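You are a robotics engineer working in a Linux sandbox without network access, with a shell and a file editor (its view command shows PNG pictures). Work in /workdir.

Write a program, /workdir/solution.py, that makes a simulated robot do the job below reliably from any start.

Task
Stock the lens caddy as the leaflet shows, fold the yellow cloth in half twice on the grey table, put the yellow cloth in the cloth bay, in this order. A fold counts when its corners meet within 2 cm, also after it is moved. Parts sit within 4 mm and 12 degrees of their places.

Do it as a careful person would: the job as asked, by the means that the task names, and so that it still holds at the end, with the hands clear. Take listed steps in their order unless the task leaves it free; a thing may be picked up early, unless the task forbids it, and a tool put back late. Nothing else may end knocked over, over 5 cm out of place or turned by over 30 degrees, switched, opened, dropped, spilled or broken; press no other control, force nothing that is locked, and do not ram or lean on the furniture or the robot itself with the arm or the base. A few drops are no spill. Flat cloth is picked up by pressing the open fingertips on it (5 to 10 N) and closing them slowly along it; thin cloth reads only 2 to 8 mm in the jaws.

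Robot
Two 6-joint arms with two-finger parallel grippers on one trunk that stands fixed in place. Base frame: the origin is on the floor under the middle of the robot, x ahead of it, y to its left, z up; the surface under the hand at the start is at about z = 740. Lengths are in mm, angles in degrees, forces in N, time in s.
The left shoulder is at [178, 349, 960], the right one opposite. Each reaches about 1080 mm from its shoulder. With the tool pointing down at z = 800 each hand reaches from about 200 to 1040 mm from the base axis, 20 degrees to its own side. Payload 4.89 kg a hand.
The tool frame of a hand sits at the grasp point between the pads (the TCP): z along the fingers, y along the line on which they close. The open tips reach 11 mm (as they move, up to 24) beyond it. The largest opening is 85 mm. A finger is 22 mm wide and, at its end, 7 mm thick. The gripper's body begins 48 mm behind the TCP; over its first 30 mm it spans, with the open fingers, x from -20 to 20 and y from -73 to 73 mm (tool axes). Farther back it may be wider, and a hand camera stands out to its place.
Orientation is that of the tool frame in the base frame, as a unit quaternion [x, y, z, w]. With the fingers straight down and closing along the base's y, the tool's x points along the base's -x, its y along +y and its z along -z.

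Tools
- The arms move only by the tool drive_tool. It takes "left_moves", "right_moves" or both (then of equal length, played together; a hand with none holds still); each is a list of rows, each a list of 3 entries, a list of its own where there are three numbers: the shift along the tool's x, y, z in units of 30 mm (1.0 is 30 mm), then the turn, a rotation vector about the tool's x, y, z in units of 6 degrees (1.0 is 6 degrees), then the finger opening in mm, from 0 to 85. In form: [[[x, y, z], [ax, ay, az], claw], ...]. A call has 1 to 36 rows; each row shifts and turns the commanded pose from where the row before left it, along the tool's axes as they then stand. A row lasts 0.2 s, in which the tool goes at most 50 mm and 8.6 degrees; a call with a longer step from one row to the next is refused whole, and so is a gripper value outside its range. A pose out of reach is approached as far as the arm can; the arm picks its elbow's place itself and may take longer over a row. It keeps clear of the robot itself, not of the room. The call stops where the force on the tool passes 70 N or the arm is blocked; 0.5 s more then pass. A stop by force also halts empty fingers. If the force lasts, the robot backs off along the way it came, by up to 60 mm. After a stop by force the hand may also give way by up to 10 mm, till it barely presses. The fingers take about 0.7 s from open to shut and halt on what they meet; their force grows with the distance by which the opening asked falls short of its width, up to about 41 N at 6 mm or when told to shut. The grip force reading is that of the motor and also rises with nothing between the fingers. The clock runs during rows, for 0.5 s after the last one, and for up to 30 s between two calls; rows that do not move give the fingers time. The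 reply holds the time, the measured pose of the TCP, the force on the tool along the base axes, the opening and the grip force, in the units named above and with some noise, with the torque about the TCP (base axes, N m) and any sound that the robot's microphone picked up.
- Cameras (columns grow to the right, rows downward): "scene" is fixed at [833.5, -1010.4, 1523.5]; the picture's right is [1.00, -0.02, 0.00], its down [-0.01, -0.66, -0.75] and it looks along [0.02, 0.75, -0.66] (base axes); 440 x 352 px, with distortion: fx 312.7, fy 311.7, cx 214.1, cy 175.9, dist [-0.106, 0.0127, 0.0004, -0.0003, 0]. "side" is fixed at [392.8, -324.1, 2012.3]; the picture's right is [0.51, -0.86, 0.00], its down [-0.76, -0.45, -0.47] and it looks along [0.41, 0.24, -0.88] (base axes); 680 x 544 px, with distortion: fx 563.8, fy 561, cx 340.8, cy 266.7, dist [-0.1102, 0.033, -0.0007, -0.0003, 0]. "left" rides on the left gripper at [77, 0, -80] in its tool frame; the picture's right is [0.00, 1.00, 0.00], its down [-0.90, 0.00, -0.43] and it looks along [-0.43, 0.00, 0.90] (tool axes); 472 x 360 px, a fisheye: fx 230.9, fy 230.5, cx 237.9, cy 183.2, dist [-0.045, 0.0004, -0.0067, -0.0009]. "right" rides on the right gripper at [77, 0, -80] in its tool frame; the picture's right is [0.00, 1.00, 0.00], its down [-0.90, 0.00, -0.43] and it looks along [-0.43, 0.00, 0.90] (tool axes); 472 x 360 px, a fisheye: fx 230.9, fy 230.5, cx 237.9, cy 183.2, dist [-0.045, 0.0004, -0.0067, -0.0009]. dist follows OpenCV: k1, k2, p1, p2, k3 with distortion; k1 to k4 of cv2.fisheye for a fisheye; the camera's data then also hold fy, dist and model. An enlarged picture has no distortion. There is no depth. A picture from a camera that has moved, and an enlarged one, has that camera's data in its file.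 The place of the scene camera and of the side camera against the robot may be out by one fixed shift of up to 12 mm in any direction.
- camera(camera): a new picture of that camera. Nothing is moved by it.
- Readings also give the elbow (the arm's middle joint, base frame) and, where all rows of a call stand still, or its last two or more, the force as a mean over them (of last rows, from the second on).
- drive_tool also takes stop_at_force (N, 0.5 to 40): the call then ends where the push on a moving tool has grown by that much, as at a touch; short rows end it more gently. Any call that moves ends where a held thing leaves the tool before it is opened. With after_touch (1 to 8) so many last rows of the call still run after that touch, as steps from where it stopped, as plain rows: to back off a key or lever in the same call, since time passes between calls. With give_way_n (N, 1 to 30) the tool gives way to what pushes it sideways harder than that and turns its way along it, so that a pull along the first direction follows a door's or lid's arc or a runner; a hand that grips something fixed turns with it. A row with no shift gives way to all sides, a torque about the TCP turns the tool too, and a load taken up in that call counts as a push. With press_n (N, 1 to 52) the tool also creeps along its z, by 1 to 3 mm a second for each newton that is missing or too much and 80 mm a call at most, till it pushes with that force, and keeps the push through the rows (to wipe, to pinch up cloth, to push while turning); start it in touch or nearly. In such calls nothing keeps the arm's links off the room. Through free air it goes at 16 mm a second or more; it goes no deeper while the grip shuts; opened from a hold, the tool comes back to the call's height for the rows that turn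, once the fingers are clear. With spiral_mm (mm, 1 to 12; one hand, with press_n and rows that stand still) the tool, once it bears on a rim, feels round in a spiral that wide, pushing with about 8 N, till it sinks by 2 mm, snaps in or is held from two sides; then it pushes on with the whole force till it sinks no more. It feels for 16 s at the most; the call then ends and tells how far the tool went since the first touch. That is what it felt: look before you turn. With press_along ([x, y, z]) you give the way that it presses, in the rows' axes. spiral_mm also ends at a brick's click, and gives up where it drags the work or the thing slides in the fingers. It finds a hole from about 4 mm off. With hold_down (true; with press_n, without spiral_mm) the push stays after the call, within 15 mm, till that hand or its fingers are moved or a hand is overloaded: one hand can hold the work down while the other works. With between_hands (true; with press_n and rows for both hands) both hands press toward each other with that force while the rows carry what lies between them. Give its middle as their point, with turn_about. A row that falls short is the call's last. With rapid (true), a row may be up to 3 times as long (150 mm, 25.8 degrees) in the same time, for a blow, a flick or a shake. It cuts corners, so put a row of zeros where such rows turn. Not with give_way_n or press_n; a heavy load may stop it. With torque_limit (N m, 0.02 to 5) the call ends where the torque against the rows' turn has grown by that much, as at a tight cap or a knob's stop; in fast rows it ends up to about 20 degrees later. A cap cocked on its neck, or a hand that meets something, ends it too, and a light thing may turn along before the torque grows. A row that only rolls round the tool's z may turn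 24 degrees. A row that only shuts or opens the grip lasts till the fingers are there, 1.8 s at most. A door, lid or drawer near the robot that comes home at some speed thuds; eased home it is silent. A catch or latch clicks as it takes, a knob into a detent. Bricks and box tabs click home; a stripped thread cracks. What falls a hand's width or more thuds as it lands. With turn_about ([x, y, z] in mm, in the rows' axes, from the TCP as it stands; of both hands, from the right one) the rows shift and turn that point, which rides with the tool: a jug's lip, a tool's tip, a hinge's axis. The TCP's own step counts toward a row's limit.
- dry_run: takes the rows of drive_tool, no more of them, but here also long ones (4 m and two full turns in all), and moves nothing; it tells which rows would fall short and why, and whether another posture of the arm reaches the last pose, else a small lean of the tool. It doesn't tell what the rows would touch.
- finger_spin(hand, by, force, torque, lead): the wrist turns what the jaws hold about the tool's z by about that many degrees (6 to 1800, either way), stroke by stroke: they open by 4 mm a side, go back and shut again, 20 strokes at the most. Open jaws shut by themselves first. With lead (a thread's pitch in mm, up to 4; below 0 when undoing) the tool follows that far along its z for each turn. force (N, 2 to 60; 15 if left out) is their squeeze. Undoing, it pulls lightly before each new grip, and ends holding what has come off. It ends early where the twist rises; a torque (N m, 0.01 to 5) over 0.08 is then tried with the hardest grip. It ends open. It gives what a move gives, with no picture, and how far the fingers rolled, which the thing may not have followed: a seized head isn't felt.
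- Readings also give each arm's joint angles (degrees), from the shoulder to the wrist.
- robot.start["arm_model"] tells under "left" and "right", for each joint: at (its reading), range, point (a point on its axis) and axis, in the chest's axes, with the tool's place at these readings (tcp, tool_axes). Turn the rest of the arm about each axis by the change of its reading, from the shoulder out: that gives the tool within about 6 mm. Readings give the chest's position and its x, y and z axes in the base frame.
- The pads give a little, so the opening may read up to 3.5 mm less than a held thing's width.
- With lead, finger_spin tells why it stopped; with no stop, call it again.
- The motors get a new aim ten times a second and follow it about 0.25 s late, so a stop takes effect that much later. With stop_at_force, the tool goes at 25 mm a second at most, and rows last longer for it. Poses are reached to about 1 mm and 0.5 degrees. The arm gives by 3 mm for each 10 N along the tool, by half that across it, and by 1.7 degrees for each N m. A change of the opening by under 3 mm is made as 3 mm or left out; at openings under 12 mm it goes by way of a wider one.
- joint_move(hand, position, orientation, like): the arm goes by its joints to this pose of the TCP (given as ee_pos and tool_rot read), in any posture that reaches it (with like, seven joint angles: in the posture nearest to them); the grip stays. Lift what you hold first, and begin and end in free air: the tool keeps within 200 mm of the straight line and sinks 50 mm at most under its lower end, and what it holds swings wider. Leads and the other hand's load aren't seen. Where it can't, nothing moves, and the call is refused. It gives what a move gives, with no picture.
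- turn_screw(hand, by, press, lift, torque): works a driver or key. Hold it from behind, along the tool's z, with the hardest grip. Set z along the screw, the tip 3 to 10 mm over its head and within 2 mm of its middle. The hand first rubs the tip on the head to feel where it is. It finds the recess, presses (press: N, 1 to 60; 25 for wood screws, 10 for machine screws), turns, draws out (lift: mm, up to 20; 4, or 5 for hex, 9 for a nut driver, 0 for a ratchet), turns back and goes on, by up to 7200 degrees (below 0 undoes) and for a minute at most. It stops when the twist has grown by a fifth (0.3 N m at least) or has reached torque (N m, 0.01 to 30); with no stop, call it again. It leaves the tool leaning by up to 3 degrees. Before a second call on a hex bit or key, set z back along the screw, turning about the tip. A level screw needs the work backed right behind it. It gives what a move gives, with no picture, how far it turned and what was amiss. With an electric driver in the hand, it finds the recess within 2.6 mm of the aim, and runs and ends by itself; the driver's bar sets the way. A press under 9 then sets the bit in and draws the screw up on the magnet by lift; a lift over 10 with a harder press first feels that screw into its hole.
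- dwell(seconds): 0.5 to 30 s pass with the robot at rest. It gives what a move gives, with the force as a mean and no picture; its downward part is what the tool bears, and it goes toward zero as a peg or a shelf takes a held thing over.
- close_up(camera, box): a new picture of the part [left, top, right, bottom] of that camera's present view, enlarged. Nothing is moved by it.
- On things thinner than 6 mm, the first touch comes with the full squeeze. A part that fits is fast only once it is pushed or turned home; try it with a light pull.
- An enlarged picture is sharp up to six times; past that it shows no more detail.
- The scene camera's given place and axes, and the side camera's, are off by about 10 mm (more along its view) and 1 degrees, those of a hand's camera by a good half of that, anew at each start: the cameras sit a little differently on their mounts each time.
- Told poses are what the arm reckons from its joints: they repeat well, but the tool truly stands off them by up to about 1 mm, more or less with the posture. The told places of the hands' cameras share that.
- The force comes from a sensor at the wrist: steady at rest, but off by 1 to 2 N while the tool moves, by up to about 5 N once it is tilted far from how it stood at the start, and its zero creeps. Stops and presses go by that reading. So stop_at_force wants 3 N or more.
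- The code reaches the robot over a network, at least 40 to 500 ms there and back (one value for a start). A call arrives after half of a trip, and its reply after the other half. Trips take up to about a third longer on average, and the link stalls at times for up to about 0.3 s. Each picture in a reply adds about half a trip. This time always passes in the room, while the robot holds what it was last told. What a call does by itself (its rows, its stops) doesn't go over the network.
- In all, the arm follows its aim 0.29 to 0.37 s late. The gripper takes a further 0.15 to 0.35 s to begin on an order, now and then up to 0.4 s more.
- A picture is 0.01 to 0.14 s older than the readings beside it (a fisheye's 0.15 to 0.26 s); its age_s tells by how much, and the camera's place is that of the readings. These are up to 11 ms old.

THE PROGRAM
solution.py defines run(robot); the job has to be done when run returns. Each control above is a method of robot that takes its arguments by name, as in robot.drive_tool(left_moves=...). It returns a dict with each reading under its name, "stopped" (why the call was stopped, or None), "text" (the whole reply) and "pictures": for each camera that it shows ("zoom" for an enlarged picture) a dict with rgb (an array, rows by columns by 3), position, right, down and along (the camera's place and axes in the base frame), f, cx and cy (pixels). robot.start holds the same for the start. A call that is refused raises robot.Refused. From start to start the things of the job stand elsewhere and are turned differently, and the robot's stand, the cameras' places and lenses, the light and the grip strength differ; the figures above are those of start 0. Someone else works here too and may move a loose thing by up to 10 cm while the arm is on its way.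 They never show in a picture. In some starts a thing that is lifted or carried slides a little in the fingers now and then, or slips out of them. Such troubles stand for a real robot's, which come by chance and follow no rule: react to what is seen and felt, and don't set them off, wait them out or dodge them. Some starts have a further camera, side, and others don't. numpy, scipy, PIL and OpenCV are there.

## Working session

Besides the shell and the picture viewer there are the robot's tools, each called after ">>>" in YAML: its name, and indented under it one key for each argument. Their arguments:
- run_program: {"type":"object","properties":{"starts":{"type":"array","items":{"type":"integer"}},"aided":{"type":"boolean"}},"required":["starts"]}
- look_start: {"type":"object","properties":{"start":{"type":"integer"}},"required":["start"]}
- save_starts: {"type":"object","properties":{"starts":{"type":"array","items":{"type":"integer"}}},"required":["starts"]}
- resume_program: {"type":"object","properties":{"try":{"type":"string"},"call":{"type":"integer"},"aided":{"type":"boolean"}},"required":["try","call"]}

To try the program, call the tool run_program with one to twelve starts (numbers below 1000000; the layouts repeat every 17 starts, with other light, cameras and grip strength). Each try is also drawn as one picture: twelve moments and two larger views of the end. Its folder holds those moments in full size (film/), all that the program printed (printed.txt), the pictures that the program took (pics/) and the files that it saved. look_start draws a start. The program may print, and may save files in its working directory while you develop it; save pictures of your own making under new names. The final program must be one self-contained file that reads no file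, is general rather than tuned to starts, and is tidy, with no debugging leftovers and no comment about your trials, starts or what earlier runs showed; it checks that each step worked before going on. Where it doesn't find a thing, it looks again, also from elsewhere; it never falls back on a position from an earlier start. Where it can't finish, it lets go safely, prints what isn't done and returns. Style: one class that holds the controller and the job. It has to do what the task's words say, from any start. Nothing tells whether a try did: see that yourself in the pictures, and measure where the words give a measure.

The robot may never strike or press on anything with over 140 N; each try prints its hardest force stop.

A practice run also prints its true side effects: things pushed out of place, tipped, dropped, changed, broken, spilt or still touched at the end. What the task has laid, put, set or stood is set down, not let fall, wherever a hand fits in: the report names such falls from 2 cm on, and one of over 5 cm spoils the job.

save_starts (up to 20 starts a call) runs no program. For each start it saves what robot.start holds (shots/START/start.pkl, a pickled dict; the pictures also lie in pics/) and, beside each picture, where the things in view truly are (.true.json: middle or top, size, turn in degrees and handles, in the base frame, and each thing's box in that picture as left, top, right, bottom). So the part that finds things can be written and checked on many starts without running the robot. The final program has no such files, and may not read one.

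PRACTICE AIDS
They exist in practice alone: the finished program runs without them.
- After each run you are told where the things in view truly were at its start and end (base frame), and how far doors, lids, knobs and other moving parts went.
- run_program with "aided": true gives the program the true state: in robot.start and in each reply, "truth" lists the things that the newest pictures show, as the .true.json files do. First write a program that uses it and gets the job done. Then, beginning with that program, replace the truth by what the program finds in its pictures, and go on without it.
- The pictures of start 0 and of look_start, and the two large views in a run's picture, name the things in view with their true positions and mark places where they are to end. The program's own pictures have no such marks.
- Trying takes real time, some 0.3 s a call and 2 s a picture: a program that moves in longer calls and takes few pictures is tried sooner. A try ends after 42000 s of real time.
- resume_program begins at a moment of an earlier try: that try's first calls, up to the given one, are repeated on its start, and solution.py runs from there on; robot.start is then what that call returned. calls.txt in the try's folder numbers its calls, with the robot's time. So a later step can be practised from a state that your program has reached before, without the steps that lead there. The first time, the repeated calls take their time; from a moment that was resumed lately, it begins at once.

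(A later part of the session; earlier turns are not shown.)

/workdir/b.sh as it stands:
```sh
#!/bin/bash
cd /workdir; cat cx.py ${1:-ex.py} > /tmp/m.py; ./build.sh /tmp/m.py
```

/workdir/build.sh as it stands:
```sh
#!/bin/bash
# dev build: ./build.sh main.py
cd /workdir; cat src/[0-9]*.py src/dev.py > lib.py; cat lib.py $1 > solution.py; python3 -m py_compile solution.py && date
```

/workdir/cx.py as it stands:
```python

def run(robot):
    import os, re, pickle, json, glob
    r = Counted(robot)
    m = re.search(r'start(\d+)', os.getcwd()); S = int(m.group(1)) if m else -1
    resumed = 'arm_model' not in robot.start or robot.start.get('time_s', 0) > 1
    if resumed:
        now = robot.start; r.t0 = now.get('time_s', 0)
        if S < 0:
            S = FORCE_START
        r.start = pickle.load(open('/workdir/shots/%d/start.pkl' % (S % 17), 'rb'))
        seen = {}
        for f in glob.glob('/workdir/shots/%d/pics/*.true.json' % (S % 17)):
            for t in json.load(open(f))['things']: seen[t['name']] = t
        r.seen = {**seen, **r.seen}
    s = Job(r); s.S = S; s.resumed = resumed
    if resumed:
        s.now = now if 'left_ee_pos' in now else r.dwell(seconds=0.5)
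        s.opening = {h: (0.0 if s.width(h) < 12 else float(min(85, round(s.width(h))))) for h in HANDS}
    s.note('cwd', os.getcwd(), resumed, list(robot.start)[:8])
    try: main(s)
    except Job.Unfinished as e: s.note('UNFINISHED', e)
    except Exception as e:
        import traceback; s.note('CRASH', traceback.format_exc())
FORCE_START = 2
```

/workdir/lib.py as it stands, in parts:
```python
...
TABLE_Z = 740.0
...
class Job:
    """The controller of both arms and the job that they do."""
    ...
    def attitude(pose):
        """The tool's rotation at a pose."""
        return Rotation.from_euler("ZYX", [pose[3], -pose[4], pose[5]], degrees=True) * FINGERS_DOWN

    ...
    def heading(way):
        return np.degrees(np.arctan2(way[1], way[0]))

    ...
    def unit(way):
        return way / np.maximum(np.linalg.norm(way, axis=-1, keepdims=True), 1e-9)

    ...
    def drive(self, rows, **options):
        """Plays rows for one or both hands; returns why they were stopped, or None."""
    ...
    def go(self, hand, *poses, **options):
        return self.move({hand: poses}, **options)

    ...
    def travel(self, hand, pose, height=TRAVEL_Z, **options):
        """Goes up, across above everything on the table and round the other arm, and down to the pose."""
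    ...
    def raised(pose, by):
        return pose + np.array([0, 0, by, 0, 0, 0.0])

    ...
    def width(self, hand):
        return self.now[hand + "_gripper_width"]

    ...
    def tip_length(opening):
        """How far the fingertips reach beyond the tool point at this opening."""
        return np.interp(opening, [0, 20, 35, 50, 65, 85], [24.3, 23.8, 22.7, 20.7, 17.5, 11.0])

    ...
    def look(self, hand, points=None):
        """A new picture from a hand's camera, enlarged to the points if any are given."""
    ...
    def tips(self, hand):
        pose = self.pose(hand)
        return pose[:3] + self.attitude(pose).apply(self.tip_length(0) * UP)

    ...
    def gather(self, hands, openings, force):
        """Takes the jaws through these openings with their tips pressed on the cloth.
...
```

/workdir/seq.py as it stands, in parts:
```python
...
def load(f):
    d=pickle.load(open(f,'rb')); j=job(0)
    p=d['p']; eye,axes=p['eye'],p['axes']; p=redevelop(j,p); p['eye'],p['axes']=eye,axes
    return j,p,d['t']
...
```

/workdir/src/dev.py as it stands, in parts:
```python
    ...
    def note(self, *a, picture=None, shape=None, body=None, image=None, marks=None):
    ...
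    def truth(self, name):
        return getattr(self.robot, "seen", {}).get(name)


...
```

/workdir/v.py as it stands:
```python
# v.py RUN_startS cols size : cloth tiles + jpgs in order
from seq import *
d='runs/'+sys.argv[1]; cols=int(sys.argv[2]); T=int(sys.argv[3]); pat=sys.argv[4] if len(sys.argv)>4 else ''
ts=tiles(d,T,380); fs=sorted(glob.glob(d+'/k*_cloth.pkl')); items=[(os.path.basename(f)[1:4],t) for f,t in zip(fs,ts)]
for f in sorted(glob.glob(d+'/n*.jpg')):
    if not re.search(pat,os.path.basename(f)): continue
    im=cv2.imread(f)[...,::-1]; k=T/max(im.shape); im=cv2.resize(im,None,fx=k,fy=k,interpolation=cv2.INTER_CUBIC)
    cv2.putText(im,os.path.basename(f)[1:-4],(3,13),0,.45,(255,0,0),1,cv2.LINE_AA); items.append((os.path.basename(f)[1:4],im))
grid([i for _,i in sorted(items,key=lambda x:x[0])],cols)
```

View /tmp/a.png

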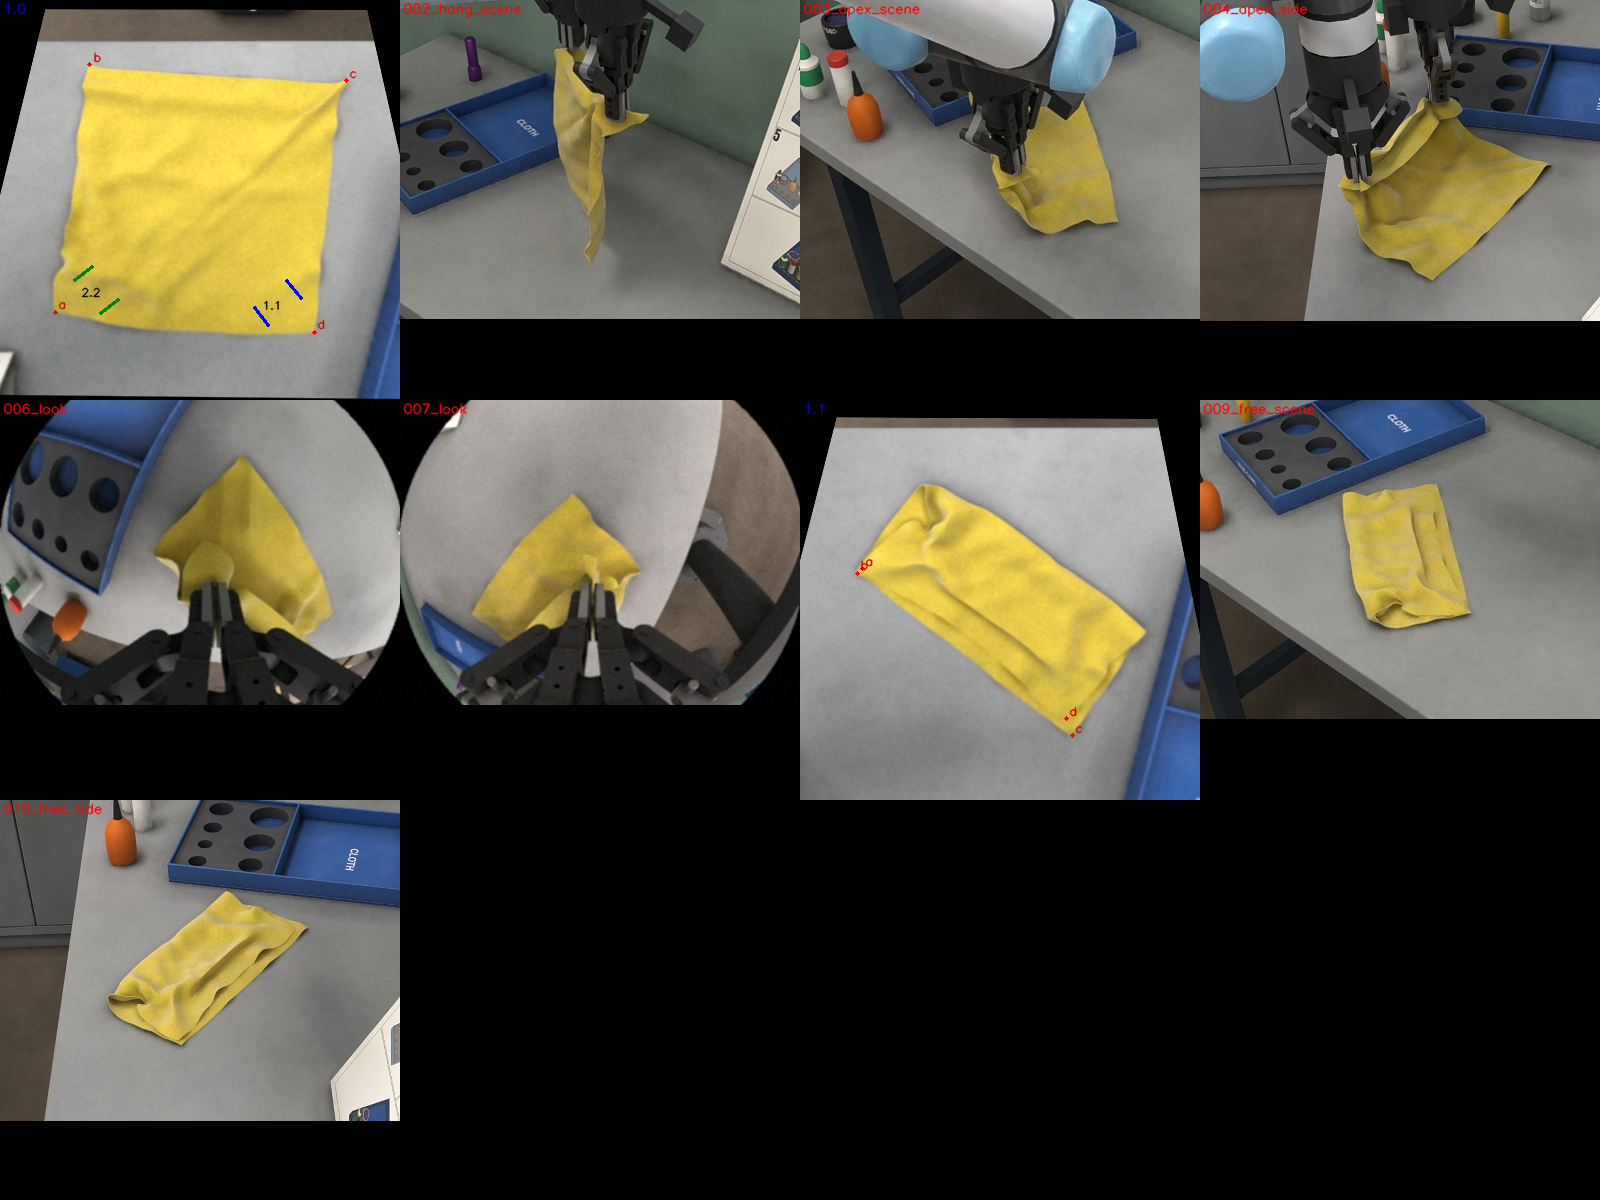

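```bash
cd /workdir
cat >> src/dev.py <<'EOF'
def _grab(s, hand, centre, yaw, opening, force=7, drift=0.0, rate=5, lift=35, pitch=0, roll=0):
    """drift: share of half the closing by which the hand moves along its +y"""
    s.opening[hand] = float(opening)
    pose = np.array([0, 0, 0, yaw, pitch, roll], float)
    pose[:3] = np.r_[centre[:2], TABLE_Z] - s.attitude(pose).apply([np.clip(pitch / 2, -7, 7), 0, s.tip_length(opening) + 1.5])
    s.travel(hand, s.raised(pose, 25), height=810); s.go(hand, s.raised(pose, 2), step=5.0, stop_at_force=5)
    os_ = np.r_[opening, opening, np.arange(opening - rate, 0, -rate), 0, 0, 0]
    ch = -np.diff(os_, prepend=opening); s.opening[hand] = 0.0
    s.drive({hand: [[[0, drift * c / 60, 0], [0, 0, 0], float(o)] for o, c in zip(os_, ch)]}, press_n=force)
    w = s.width(hand); z = s.tips(hand)[2]
    s.go(hand, s.raised(s.pose(hand), lift), step=8.0, rest=1)
    s.pinched = {hand: (0, 0, 0)}
    return w, s.width(hand), z
def _drop(s, hand, opening, drift=0.0, force=4):
    s.go(hand, s.raised(s.pose(hand), TABLE_Z + 14 - s.tips(hand)[2]), step=10.)
    s.go(hand, s.raised(s.pose(hand), -10), step=5.0, stop_at_force=4)
    os_ = np.r_[0, 0, np.arange(12, opening + 1, 5), opening, opening]; ch = -np.diff(os_, prepend=0); s.opening[hand] = float(opening)
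    s.drive({hand: [[[0, drift * c / 60, 0], [0, 0, 0], float(o)] for o, c in zip(os_, ch)]}, press_n=force)
    s.go(hand, s.raised(s.pose(hand), 35), step=12.0); s.pinched = {}
Job.grab, Job.drop = _grab, _drop
EOF
cat > e7.py <<'EOF'
def main(s):
    s.load(); q = s.tq(); c = s.truth('yellow cloth')['centre']
    A, B = q[1, :2], q[2, :2]; u = s.unit(B - A); n = np.array([-u[1], u[0]])   # n points inward
    yaw = s.heading(u); y = s.attitude(np.r_[0, 0, 0, yaw, 0, 0]).apply([0, 1, 0])[:2]; sg = np.sign(y @ n)
    for name, at, op, out, force, drift in (('scoopfix', 16, 45, -6, 7, 1), ('top14', 75, 35, 14, 14, 0), ('scoopsym', 130, 50, -6, 7, 0), ('top60', 185, 60, 14, 7, 0), ('scoopfix12', 238, 55, -6, 12, 1)):
        centre = A + at * u + (out + op / 2) * n
        r = s.grab('right', centre, yaw, op, force, drift * sg)
        s.note(name, *r); s.cl(name); s.shot(name, np.r_[centre, 760], 200, ('scene',)); s.note(name, picture=s.look('right'))
        s.drop('right', op, drift * sg); s.cl('dropped')
    s.view('1')
EOF
./b.sh e7.py
```

```text
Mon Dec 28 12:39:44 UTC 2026
```

>>> resume_program:
  try: "024_start1"
  call: 163
  aided: true

```text
start 1: the program ran to its end; ended at 502 s after 53 calls; force stops 0; side effects: none; picture: runs/025_start1/film.png
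truly, at the start (base frame, mm): lens caddy middle [747.0, 116.0, 754.0], turned -105.0 degrees; spare lens middle [621.0, 337.0, 761.0], turned -152.0 degrees; air blower middle [508.0, 126.0, 789.0], turned -51.0 degrees; wipes tin middle [744.0, 332.0, 768.0], turned -39.0 degrees; lens fluid bottle middle [516.0, 258.0, 780.0], turned 106.0 degrees; swab tube middle [533.0, 204.0, 778.0], turned -127.0 degrees; lens brush middle [687.0, 280.0, 778.0], turned 57.0 degrees; inspection torch middle [868.0, 274.0, 777.0], turned -145.0 degrees; yellow cloth middle [609.0, -263.0, 754.0], its own corners [[617.0, -139.0, 742.0], [644.0, -228.0, 741.0], [660.0, -372.0, 741.0], [596.0, -252.0, 778.0]], 21% lying open; grey table top [699.0, -155.0, 740.0], turned -90.0 degrees; cloth bay top [813.0, 98.0, 744.0], turned -105.0 degrees
truly, at the end (base frame, mm): lens caddy middle [747.0, 116.0, 754.0], turned -105.0 degrees; spare lens middle [621.0, 337.0, 761.0], turned -152.0 degrees; air blower middle [508.0, 126.0, 789.0], turned -51.0 degrees; wipes tin middle [744.0, 332.0, 768.0], turned -39.0 degrees; lens fluid bottle middle [516.0, 258.0, 780.0], turned 106.0 degrees; swab tube middle [533.0, 204.0, 778.0], turned -127.0 degrees; lens brush middle [687.0, 280.0, 778.0], turned 57.0 degrees; inspection torch middle [868.0, 274.0, 777.0], turned -145.0 degrees; yellow cloth middle [623.0, -123.0, 746.0], its own corners [[599.0, -248.0, 748.0], [591.0, -249.0, 742.0], [747.0, -64.0, 741.0], [728.0, -59.0, 743.0]], 46% lying open; grey table top [699.0, -155.0, 740.0], turned -90.0 degrees; cloth bay top [813.0, 98.0, 744.0], turned -105.0 degrees
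```

```bash
cd /workdir; cat runs/025_start1/log.txt | grep -v ' n0' | cut -c1-170; python3 v.py 025_start1 4 400
```

```text
    0  391.3 c0  cwd /workdir/runs/025_start1 True ['stopped', 'text', 'time_s', 'left_ee_pos', 'left_tool_rot', 'left_force', 'left_mean force', 'left_moment']
    0  391.3 c0  LOADED /workdir/runs/024_start1/state_391.3.pkl
   41  401.6 c4  scoopfix 5.00 2.50 741.00
   41  401.6 c4  CL scoopfix [[561, -224, 779], [561, -223, 772], [740, -59, 741], [724, -63, 743]] 796.00 0.43 sides [232.0,7.0,245.0,17.0] diag [246.0,230.0]
   84  408.9 c10  CL dropped [[575, -239, 753], [570, -241, 746], [740, -59, 741], [724, -63, 744]] 763.00 0.47 sides [231.0,9.0,249.0,17.0] diag [244.0,235.0]
  181  422.5 c14  top14 7.60 2.90 740.80
  181  422.5 c14  CL top14 [[595, -245, 762], [594, -241, 741], [739, -84, 741], [723, -89, 744]] 786.00 0.39 sides [203.0,21.0,214.0,17.0] diag [217.0,199.0]
  251  435.2 c20  CL dropped [[589, -248, 751], [581, -250, 742], [742, -77, 741], [726, -83, 745]] 764.00 0.45 sides [215.0,12.0,236.0,18.0] diag [230.0,221.0]
  335  450.9 c24  scoopsym 6.80 6.50 741.00
  335  450.9 c24  CL scoopsym [[599, -253, 743], [594, -256, 741], [738, -115, 752], [710, -95, 747]] 795.00 0.39 sides [193.0,6.0,202.0,35.0] diag [196.0,199.0]
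  373  458.6 c30  CL dropped [[597, -252, 749], [588, -254, 742], [737, -77, 741], [717, -74, 742]] 763.00 0.44 sides [215.0,12.0,231.0,20.0] diag [224.0,221.0]
  429  470.4 c34  top60 7.20 6.80 741.10
  429  470.4 c34  CL top60 [[597, -249, 747], [590, -250, 742], [721, -61, 741], [700, -60, 764]] 804.00 0.36 sides [216.0,9.0,230.0,31.0] diag [225.0,221.0]
  478  480.2 c40  CL dropped [[596, -250, 748], [588, -251, 742], [747, -71, 742], [723, -73, 743]] 764.00 0.45 sides [218.0,10.0,240.0,24.0] diag [234.0,223.0]
  519  489.4 c44  scoopfix12 1.40 1.40 740.90
  519  489.4 c44  CL scoopfix12 [[601, -247, 749], [593, -249, 742], [694, -29, 757], [711, -55, 769]] 789.00 0.41 sides [222.0,11.0,243.0,33.0] diag [237.0,229.0]
  557  497.7 c50  CL dropped [[599, -248, 748], [591, -249, 742], [747, -64, 741], [728, -59, 743]] 763.00 0.46 sides [229.0,10.0,242.0,20.0] diag [236.0,234.0]
  565  501.1 c53  CL STATE 1 [[599, -248, 748], [591, -249, 742], [747, -64, 741], [728, -59, 743]] 763.00 0.46 sides [229.0,10.0,242.0,20.0] diag [236.0,234.0]
```

View /tmp/a.png

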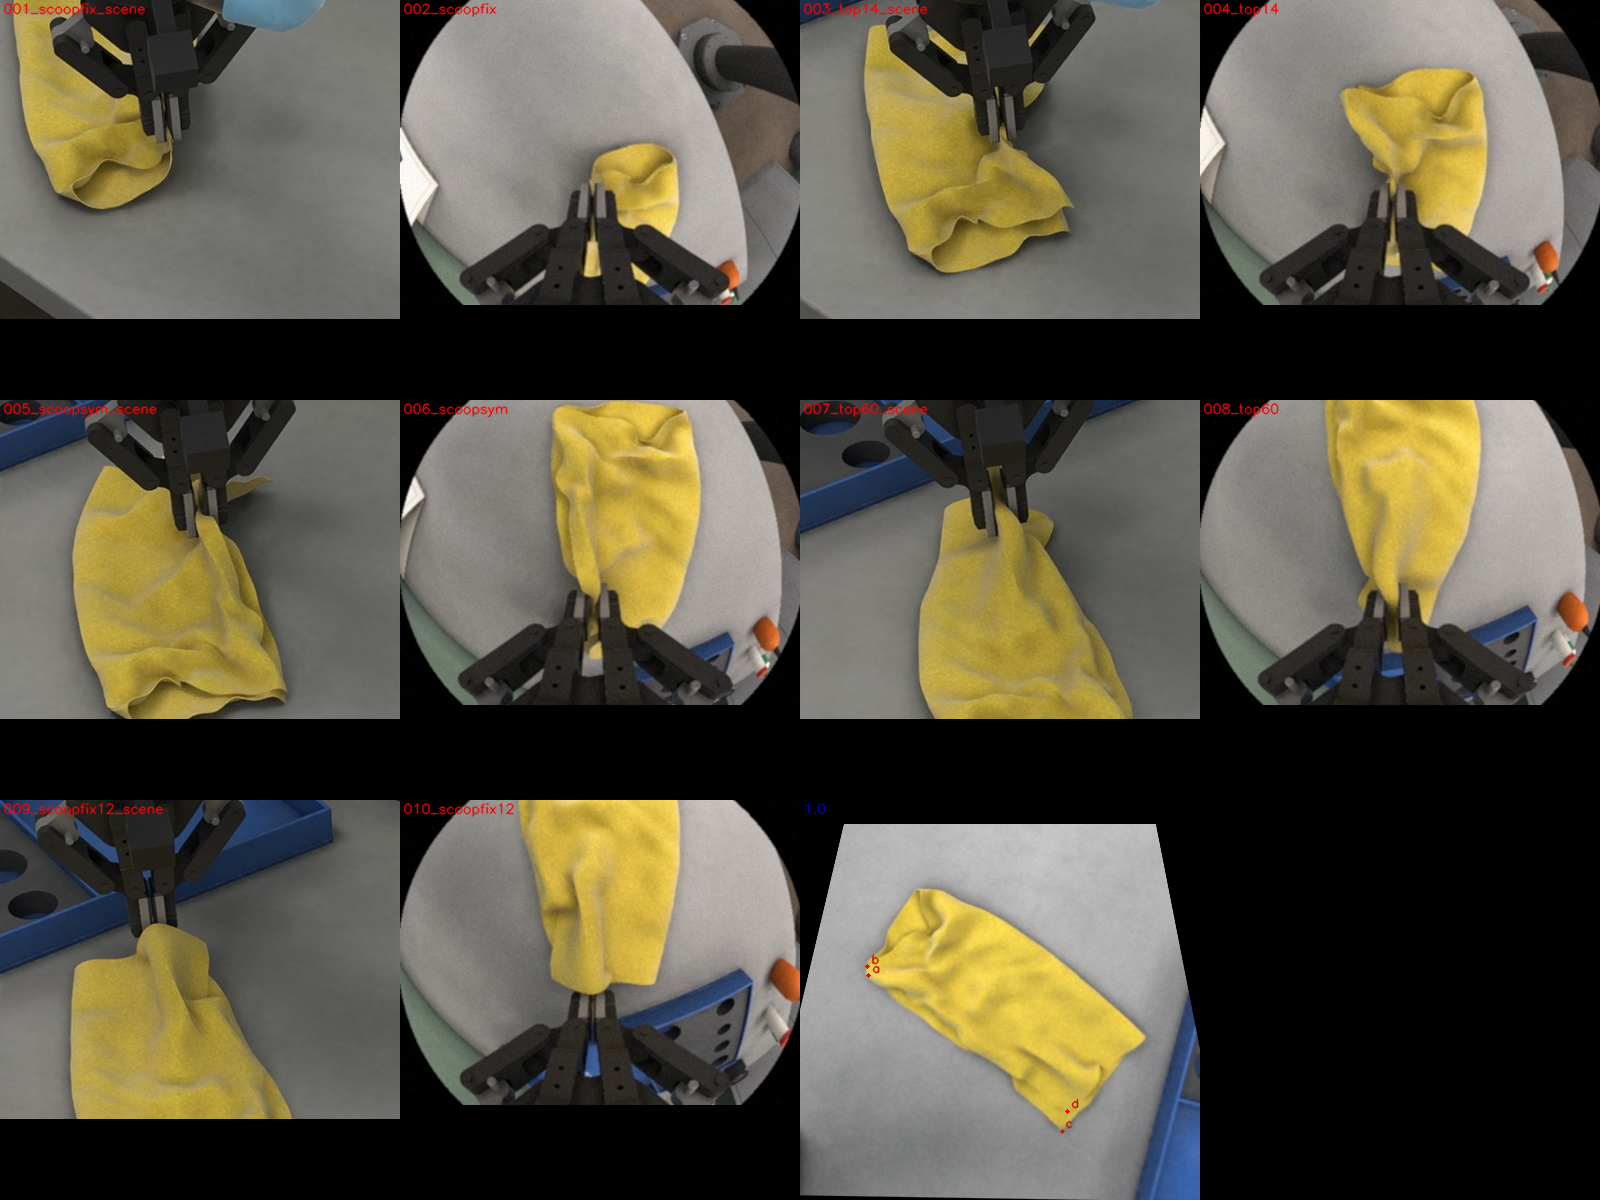

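```bash
cd /workdir; ls; wc -l src/*; cat b.sh; cat ed.py; cat cx.py; cat at.sh lg.sh
```

```text
__pycache__
at.sh
b.sh
base.py
build.sh
cal0.py
cal1.py
cal2.py
cx.py
devlib.py
e0.py
e1.py
e2.py
e3.py
e4.py
e5.py
e6.py
e7.py
ed.py
ex.py
ex_stock.py
lg.sh
lib.py
mock.py
mont.py
mounts005.pkl
pics
runs
seq.py
shots
show.sh
solution.py
src
start0
t1.py
t10.py
t11.py
t12.py
t13.py
t2.py
t20.py
t3.py
t4.py
t5.py
t6.py
t7.py
t8.py
t9.py
v.py
   109 src/00_head.py
    27 src/05_init.py
   132 src/10_motion.py
    44 src/15_room.py
   241 src/20_camera.py
    30 src/25_table.py
    93 src/30_caddy.py
    63 src/40_shapes.py
   197 src/45_spot.py
   305 src/50_stock.py
    55 src/55_arms.py
   108 src/60_cloth_see.py
   177 src/65_cloth_hands.py
   126 src/70_fold.py
   186 src/dev.py
  1893 total
#!/bin/bash
cd /workdir; cat cx.py ${1:-ex.py} > /tmp/m.py; ./build.sh /tmp/m.py
import re
def sub(f,a,b):
    f='/workdir/src/'+f; s=open(f).read(); assert s.count(a)==1,(f,a,s.count(a)); open(f,'w').write(s.replace(a,b))
def cut(name):
    """remove a method from whichever file has it; returns (file, position)"""
    import glob
    for f in glob.glob('/workdir/src/[0-9]*.py'):
        s=open(f).read(); m=re.search(r'(    @staticmethod\n)?    def '+name+r'\(.*?\n\n(?=    (def |@|# -)|\Z)',s,re.S)
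        if m: open(f,'w').write(s[:m.start()]+s[m.end():]); return f,m.start()
    raise KeyError(name)
def put(name,text):
    f,i=cut(name); s=open(f).read(); open(f,'w').write(s[:i]+text.strip('\n')+'\n\n'+s[i:])

def run(robot):
    import os, re, pickle, json, glob
    r = Counted(robot)
    m = re.search(r'start(\d+)', os.getcwd()); S = int(m.group(1)) if m else -1
    resumed = 'arm_model' not in robot.start or robot.start.get('time_s', 0) > 1
    if resumed:
        now = robot.start; r.t0 = now.get('time_s', 0)
        if S < 0:
            S = FORCE_START
        r.start = pickle.load(open('/workdir/shots/%d/start.pkl' % (S % 17), 'rb'))
        seen = {}
        for f in glob.glob('/workdir/shots/%d/pics/*.true.json' % (S % 17)):
            for t in json.load(open(f))['things']: seen[t['name']] = t
        r.seen = {**seen, **r.seen}
    s = Job(r); s.S = S; s.resumed = resumed
    if resumed:
        s.now = now if 'left_ee_pos' in now else r.dwell(seconds=0.5)
        s.opening = {h: (0.0 if s.width(h) < 12 else float(min(85, round(s.width(h))))) for h in HANDS}
    s.note('cwd', os.getcwd(), resumed, list(robot.start)[:8])
    try: main(s)
    except Job.Unfinished as e: s.note('UNFINISHED', e)
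    except Exception as e:
        import traceback; s.note('CRASH', traceback.format_exc())
FORCE_START = 2
#!/bin/bash
for f in runs/$1/state_*.pkl; do t=${f##*state_}; t=${t%.pkl}; echo "$t: $(grep " $t s" runs/$1/calls.txt | tr '\n' ';')"; done
#!/bin/bash
# lg.sh run pattern [width]
for d in /workdir/runs/$1_start*; do echo "== ${d##*/}"; grep -E "$2" $d/log.txt | cut -c14-${3:-150} | sed 's/  */ /g'; done
```

```bash
cd /workdir; cat src/00_head.py src/05_init.py src/10_motion.py src/15_room.py
```

```text
"""Stock the lens caddy, fold the yellow cloth twice and lay it in the cloth bay.

Lengths are in mm and angles in degrees. A hand's pose is the array
[x, y, z, yaw, pitch, roll] in the base frame: at zero angles the fingers point
down, close along y and have the camera behind them; pitch leans the fingers
ahead and roll leans them to the left. A body is a pair (origin, rotation).
"""
from itertools import combinations, islice, product

import cv2
import numpy as np
from scipy import ndimage
from scipy.optimize import least_squares
from scipy.spatial.transform import Rotation

HANDS = ("left", "right")
WORKER = "left"
SIDE = {"left": 1.0, "right": -1.0}
OTHER = {"left": "right", "right": "left"}
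UP = np.array([0.0, 0.0, 1.0])
AROUND = np.vstack([np.eye(3), -np.eye(3)])
FINGERS_DOWN = Rotation.from_quat([0, 1, 0, 0])
TABLE_Z = 740.0
TRAVEL_Z = 930.0
# A carried part's foot passes this high over the table: above the tallest part in its hole.
CARRY = 114.0
# Above this height the window's frame stands out over the table's back edge.
WINDOW_Z, WINDOW_FRAME = 1170.0, 40.0

# The hand's camera: its place and a line of sight that passes the fingers (tool frame).
CAMERA_PLACE = np.array([77.0, 0.0, -80.0])
SIGHT = np.array([-0.17, 0.0, 0.985])
# Yaw, distance, lean and side step of the views that tell how a camera sits on its mount.
CALIBRATION_VIEWS = ((0, 310, 0, 130), (0, 310, 0, -130), (-60, 300, -20, 0), (-125, 220, 0, 0),
                     (0, 215, 0, 0), (0, 330, 25, 0), (70, 300, -15, 0), (125, 220, 0, 0))

# The arm: tool to wrist, the wrist's two offsets, and the span of the two long links.
WRIST_BACK, WRIST_ASIDE, WRIST_AHEAD, ARM_SPAN = 242.0, 134.0, 100.0, 817.0

# Balls (x, y, z in the tool frame, and radius) that fill a nearly shut hand and its camera.
HAND_BALLS = np.array([(0, y, z, radius) for z, aside, radius in ((8, 12, 16), (-20, 22, 22), (-55, 42, 26))
                       for y in (-aside, aside)]
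                      + [(0, 0, -100, 46), (0, 0, -145, 46), (50, 0, -92, 26), (80, 0, -87, 32)], float)
ARM_GAP = 25.0
LEANS = [lean for lean in product(range(-48, 49, 8), repeat=2) if np.hypot(*lean) < 52]
# Both hands work best near this place.
WORKPLACE = np.array([450.0, 0.0, TABLE_Z])

# The caddy, in its own frame: x across it, y towards the cloth bay, z up from the table.
CADDY_HALF = np.array([91.0, 158.0])
CADDY_TOP, CADDY_FLOOR, FOAM_TOP = 27.5, 4.0, 22.0
FOAM_MIDDLE = np.array([0.0, -86.0, FOAM_TOP])
BAY_MIDDLE = np.array([0.0, 69.0, CADDY_FLOOR])
BAY_HALF = np.array([87.0, 85.0])

# The parts in the leaflet's order. hole: x, y and radius in the caddy's frame.
# profile: (height, radius, colour from there on) up the outline of the round part.
# hold: height of the fingertips over the part's foot, and the width that they meet.
PARTS = {
    "spare lens": dict(
        hole=(-55.0, -54.0, 27.0), hold=(26.0, 52.0), mark=("dusky", 32.0),
        profile=[(0, 25, "black"), (2, 26, "black"), (40.5, 26, "black"), (42, 24.5, "brown"),
                 (42, 21, "black"), (38, 21, "any")]),
    "air blower": dict(
        hole=(10.0, -54.0, 21.0), hold=(29.5, 39.0), mark=("orange", 32.0),
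        profile=[(0, 17.5, "orange"), (6, 19.5, "orange"), (41.5, 19.5, "orange"), (55, 15.5, "orange"),
                 (63.5, 6.2, "black"), (98, 2, "black")]),
    "wipes tin": dict(
        hole=(64.0, -54.0, 16.0), hold=(34.0, 31.0), mark=("speck", 40.0),
        profile=[(0, 15, "steel"), (23.5, 15, "white"), (44, 15, "steel"), (44, 15.5, "steel"),
                 (54, 15.5, "steel"), (56, 14.8, "steel")]),
    "lens fluid bottle": dict(
        hole=(-64.0, -124.0, 17.0), hold=(30.0, 32.0), mark=("green", 34.0),
        profile=[(0, 16, "white"), (20.5, 16, "green"), (47, 16, "white"), (51.5, 16, "white"),
                 (58.5, 7.5, "green"), (72, 7.5, "green"), (80, 3.5, "green")]),
    "swab tube": dict(
        hole=(-15.0, -124.0, 13.0), hold=(50.0, 26.0), mark=("red", 72.0),
        profile=[(0, 12, "white"), (63.5, 12, "red"), (63.5, 13, "red"), (75, 13, "red"), (76, 12, "red")]),
    "lens brush": dict(
        hole=(27.0, -124.0, 10.0), hold=(28.0, 18.0), mark=("yellow", 22.0),
        profile=[(0, 9, "yellow"), (44, 9, "yellow"), (45, 7.5, "steel"), (57, 7.5, "brown"),
                 (68, 9.5, "brown"), (76, 7.5, "brown")]),
    "inspection torch": dict(
        hole=(68.0, -124.0, 12.0), hold=(44.0, 17.0), mark=("purple", 37.0),
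        profile=[(0, 11, "purple"), (17.5, 11, "purple"), (26, 8.5, "purple"), (71, 8.5, "purple"),
                 (74, 7, "purple")]),
}
# How far the jaws shut past a part's width to hold it, and open past it to let it go.
SQUEEZE, RELEASE = 5.5, 8.0

# The cloth's side, and the opening with which the fingertips are set on it.
CLOTH, PINCH = 250.0, 35.0
# How far inside an edge it is pinched, how high the hands come in over it, and how far it is drawn along.
INSET, HOVER, DRAG = 14.0, 80.0, 45.0

# Hue range, least saturation and least brightness (the table's is 1) of each colour.
COLOURS = {
    "red": (-15, 12, 0.4, 0.3), "orange": (13, 33, 0.55, 0.35), "yellow": (36, 68, 0.36, 0.2),
    "green": (120, 165, 0.29, 0.25), "blue": (200, 236, 0.4, 0.15), "violet": (242, 268, 0.22, 0.05),
    "purple": (272, 320, 0.3, 0.15),
}


class Job:
    """The controller of both arms and the job that they do."""

    class Unfinished(Exception):
        """A step could not be done."""

    def __init__(self, robot):
        self.robot = robot
        self.now = robot.start
        chest = np.array(self.now["chest position"], float)
        self.shoulder = {hand: chest + self.now["arm_model"][hand]["point"][0] for hand in HANDS}
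        self.opening = {hand: 85.0 for hand in HANDS}
        self.mount = {hand: np.zeros(6) for hand in HANDS}
        self.skews = {hand: [] for hand in HANDS}
        self.grey = {hand: np.full(3, 150.0) for hand in HANDS}
        self.lens = {}
        for hand in HANDS:
            pose, picture = self.pose(hand), self.now["pictures"][hand]
            back = self.attitude(pose).inv()
            self.lens[hand] = {**picture, **{key: back.apply(picture[key]) for key in ("right", "down", "along")},
                               "position": CAMERA_PLACE}
        self.table = None
        self.caddy = None
        self.parts = {}
        self.stocked = set()
        self.held = None
        self.in_hand = None
        self.heap = np.zeros((0, 3))
        self.clutter = np.zeros((0, 4))
        self.free = None
        self.pinched = {}
        self.facing = 0.0

    # ------------------------------------------------------------------ motion

    @staticmethod
    def attitude(pose):
        """The tool's rotation at a pose."""
        return Rotation.from_euler("ZYX", [pose[3], -pose[4], pose[5]], degrees=True) * FINGERS_DOWN

    @staticmethod
    def turn(angle):
        return Rotation.from_euler("z", angle, degrees=True)

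    @staticmethod
    def heading(way):
        return np.degrees(np.arctan2(way[1], way[0]))

    @staticmethod
    def unit(way):
        return way / np.maximum(np.linalg.norm(way, axis=-1, keepdims=True), 1e-9)

    @staticmethod
    def wrap(angle, around=0.0):
        return (angle - around + 180.0) % 360.0 - 180.0 + around

    def bearing(self, hand, wrist):
        """The heading of the arm's plane when its wrist is at that point."""
        out = wrist[:2] - self.shoulder[hand][:2]
        aside = np.arcsin(min(1.0, WRIST_ASIDE / np.linalg.norm(out)))
        return self.heading(out) + SIDE[hand] * np.degrees(aside)

    def pose(self, hand):
        """The measured pose of a hand."""
        return self.pose_of(hand, self.now[hand + "_ee_pos"], Rotation.from_quat(self.now[hand + "_tool_rot"]))

    def pose_of(self, hand, place, rotation):
        yaw, pitch, roll = (rotation * FINGERS_DOWN.inv()).as_euler("ZYX", degrees=True)
        return np.r_[place, self.wrap(yaw, self.bearing(hand, np.asarray(place, float))), -pitch, roll]

    def spare_reach(self, hand, pose):
        """How much farther the arm could stretch at this pose; below zero it can't take it."""
        along = self.attitude(pose).apply(UP)
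        wrist = pose[:3] - WRIST_BACK * along
        bearing = self.bearing(hand, wrist)
        if abs(pose[3] - bearing) > 155:
            return -100.0
        aside = self.turn(bearing).apply([0.0, 1.0, 0.0])
        link = wrist - WRIST_AHEAD * self.unit(np.cross(along, aside)) - self.shoulder[hand]
        span = np.linalg.norm(link - (link @ aside) * aside)
        return min(ARM_SPAN - 10 - span, span - 220)

    def drive(self, rows, **options):
        """Plays rows for one or both hands; returns why they were stopped, or None."""
        for first in range(0, len(next(iter(rows.values()))), 36):
            moves = {hand + "_moves": rows[hand][first:first + 36] for hand in rows}
            self.now = self.robot.drive_tool(**moves, **options)
            if self.now["stopped"]:
                self.note("stop", self.now["stopped"][:110])
                return self.now["stopped"]
        return None

    def still(self, hand, count):
        return [[[0, 0, 0], [0, 0, 0], float(self.opening[hand])]] * count

    def move(self, ways, step=45.0, rest=0, **options):
        """Takes the hands together through their lists of poses, by step mm a row at most."""
        at = {hand: self.pose(hand) for hand in ways}
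        rows = {hand: [] for hand in ways}
        for goals in zip(*ways.values()):
            legs = [np.asarray(goal, float) - at[hand] for hand, goal in zip(ways, goals)]
            count = max(1, *(int(np.ceil(max(np.linalg.norm(leg[:3]) / step, np.abs(leg[3:]).sum() / 8)))
                             for leg in legs))
            for hand, leg in zip(ways, legs):
                for _ in range(count):
                    back = self.attitude(at[hand]).inv()
                    at[hand] = at[hand] + leg / count
                    swing = (back * self.attitude(at[hand])).as_rotvec(degrees=True)
                    rows[hand].append([(back.apply(leg[:3] / count) / 30).tolist(),
                                       (swing / 6).tolist(), float(self.opening[hand])])
        return self.drive({hand: rows[hand] + self.still(hand, rest) for hand in ways}, **options)

    def go(self, hand, *poses, **options):
        return self.move({hand: poses}, **options)

    def settle(self, hand, pose):
        """Takes up what a move has left between the hand and its goal."""
        for _ in range(3):
            miss = np.abs(self.pose(hand) - pose)
            if miss[:3].max() < 0.3 and miss[3:].max() < 0.3:
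                break
            self.go(hand, pose, step=10.0)

    def travel(self, hand, pose, height=TRAVEL_Z, **options):
        """Goes up, across above everything on the table and round the other arm, and down to the pose."""
        here, other = self.pose(hand), self.limbs(OTHER[hand], self.pose(OTHER[hand]))
        ends = np.array([here, pose], float)
        ends[:, 2] = np.maximum(ends[:, 2], height)
        close = np.linalg.norm(ends[:, :2] - other[0, :2], axis=1) < 400
        ways = []
        for back, aside in sorted(product(range(0, 200, 20), (0, 120, 240)), key=sum):
            way = list(ends - [back, 0, 0, 0, 0, 0])
            if aside:
                way = [way[0], *(way + np.outer(close, [0, SIDE[hand] * aside, 0, 0, 0, 0])), way[1]]
            passed = np.vstack([np.linspace(*leg, 12) for leg in zip(way, way[1:])])
            if all(self.fits(hand, between, -8) for between in passed):
                gap = min(self.apart(self.limbs(hand, between), other) for between in passed)
                ways.append((gap, back, way))
                if gap > ARM_GAP:
                    break
        _, back, way = max(ways, key=lambda way: way[0], default=(0, 180, list(ends - [180, 0, 0, 0, 0, 0])))
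        if back:
            way = [self.raised(here, min(70, ends[0, 2] - here[2])), *way]
        stopped = self.go(hand, *way, pose, **options)
        if stopped:
            self.go(hand, self.raised(self.pose(hand), 60))
        return stopped

    @staticmethod
    def raised(pose, by):
        return pose + np.array([0, 0, by, 0, 0, 0.0])

    def jaws(self, openings, rows=2):
        self.opening.update(openings)
        self.drive({hand: self.still(hand, rows) for hand in openings})

    def width(self, hand):
        return self.now[hand + "_gripper_width"]

    def park(self, hand):
        """Draws a hand back to its own side, out of the other's way and view."""
        pose = np.array([430.0, SIDE[hand] * 480, 1080.0, 0, 0, 0])
        if np.abs(self.pose(hand) - pose).max() > 5:
            self.travel(hand, pose)

    # ------------------------------------------------------ room round the hand

    @staticmethod
    def tip_length(opening):
        """How far the fingertips reach beyond the tool point at this opening."""
        return np.interp(opening, [0, 20, 35, 50, 65, 85], [24.3, 23.8, 22.7, 20.7, 17.5, 11.0])

    def hand_boxes(self, opening):
        """Fingers (eight boxes), palm, body and camera as low and high corners in the tool frame."""
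        tip, pad = self.tip_length(opening), opening / 2
        finger = [((-11, pad, tip - 18), (11, pad + 8, tip)),
                  ((-13, pad, tip - 36), (13, pad + 15, tip - 18)),
                  ((-18, pad, tip - 50), (18, pad + 24, tip - 36)),
                  ((-20, max(pad - 10, 0), -78), (20, max(pad + 31, 62), tip - 50))]
        mirrored = [((a[0], -b[1], a[2]), (b[0], -a[1], b[2])) for a, b in finger]
        body = [((-20, -40, -78), (20, 40, -48)), ((-42, -50, -200), (42, 50, -78)),
                ((42, -25, -112), (102, 25, -62))]
        return np.array(finger + mirrored + body, float)

    def corners(self, pose, opening):
        """The corners of the hand's boxes in the base frame."""
        boxes = self.hand_boxes(opening)
        picks = np.indices((2, 2, 2)).reshape(3, -1).T
        return pose[:3] + self.attitude(pose).apply(boxes[:, picks, [0, 1, 2]].reshape(-1, 3))

    def fits(self, hand, pose, margin=0.0, opening=None):
        """Whether the arm can take the pose and stay this far off the wall behind the table."""
        if self.spare_reach(hand, pose) < min(margin, 0):
            return False
        if self.table is None:
            return True
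        wrist = pose[:3] - WRIST_BACK * self.attitude(pose).apply(UP)
        points = np.vstack([self.corners(pose, opening or self.opening[hand]), wrist + [70, 0, 60]])
        frame = np.where(points[:, 2] > WINDOW_Z, WINDOW_FRAME, 0.0)
        return (points[:, 0] + frame).max() < self.table[1][0] - margin

    def gap(self, pose, opening, points):
        """The least distance from the hand to any of these points."""
        local = self.attitude(pose).inv().apply(points - pose[:3])
        local = local[np.linalg.norm(local, axis=1) < 230][:, None]
        boxes = self.hand_boxes(opening)
        outside = np.maximum(np.maximum(boxes[:, 0] - local, local - boxes[:, 1]), 0)
        return np.linalg.norm(outside, axis=-1).min(initial=100.0)
```

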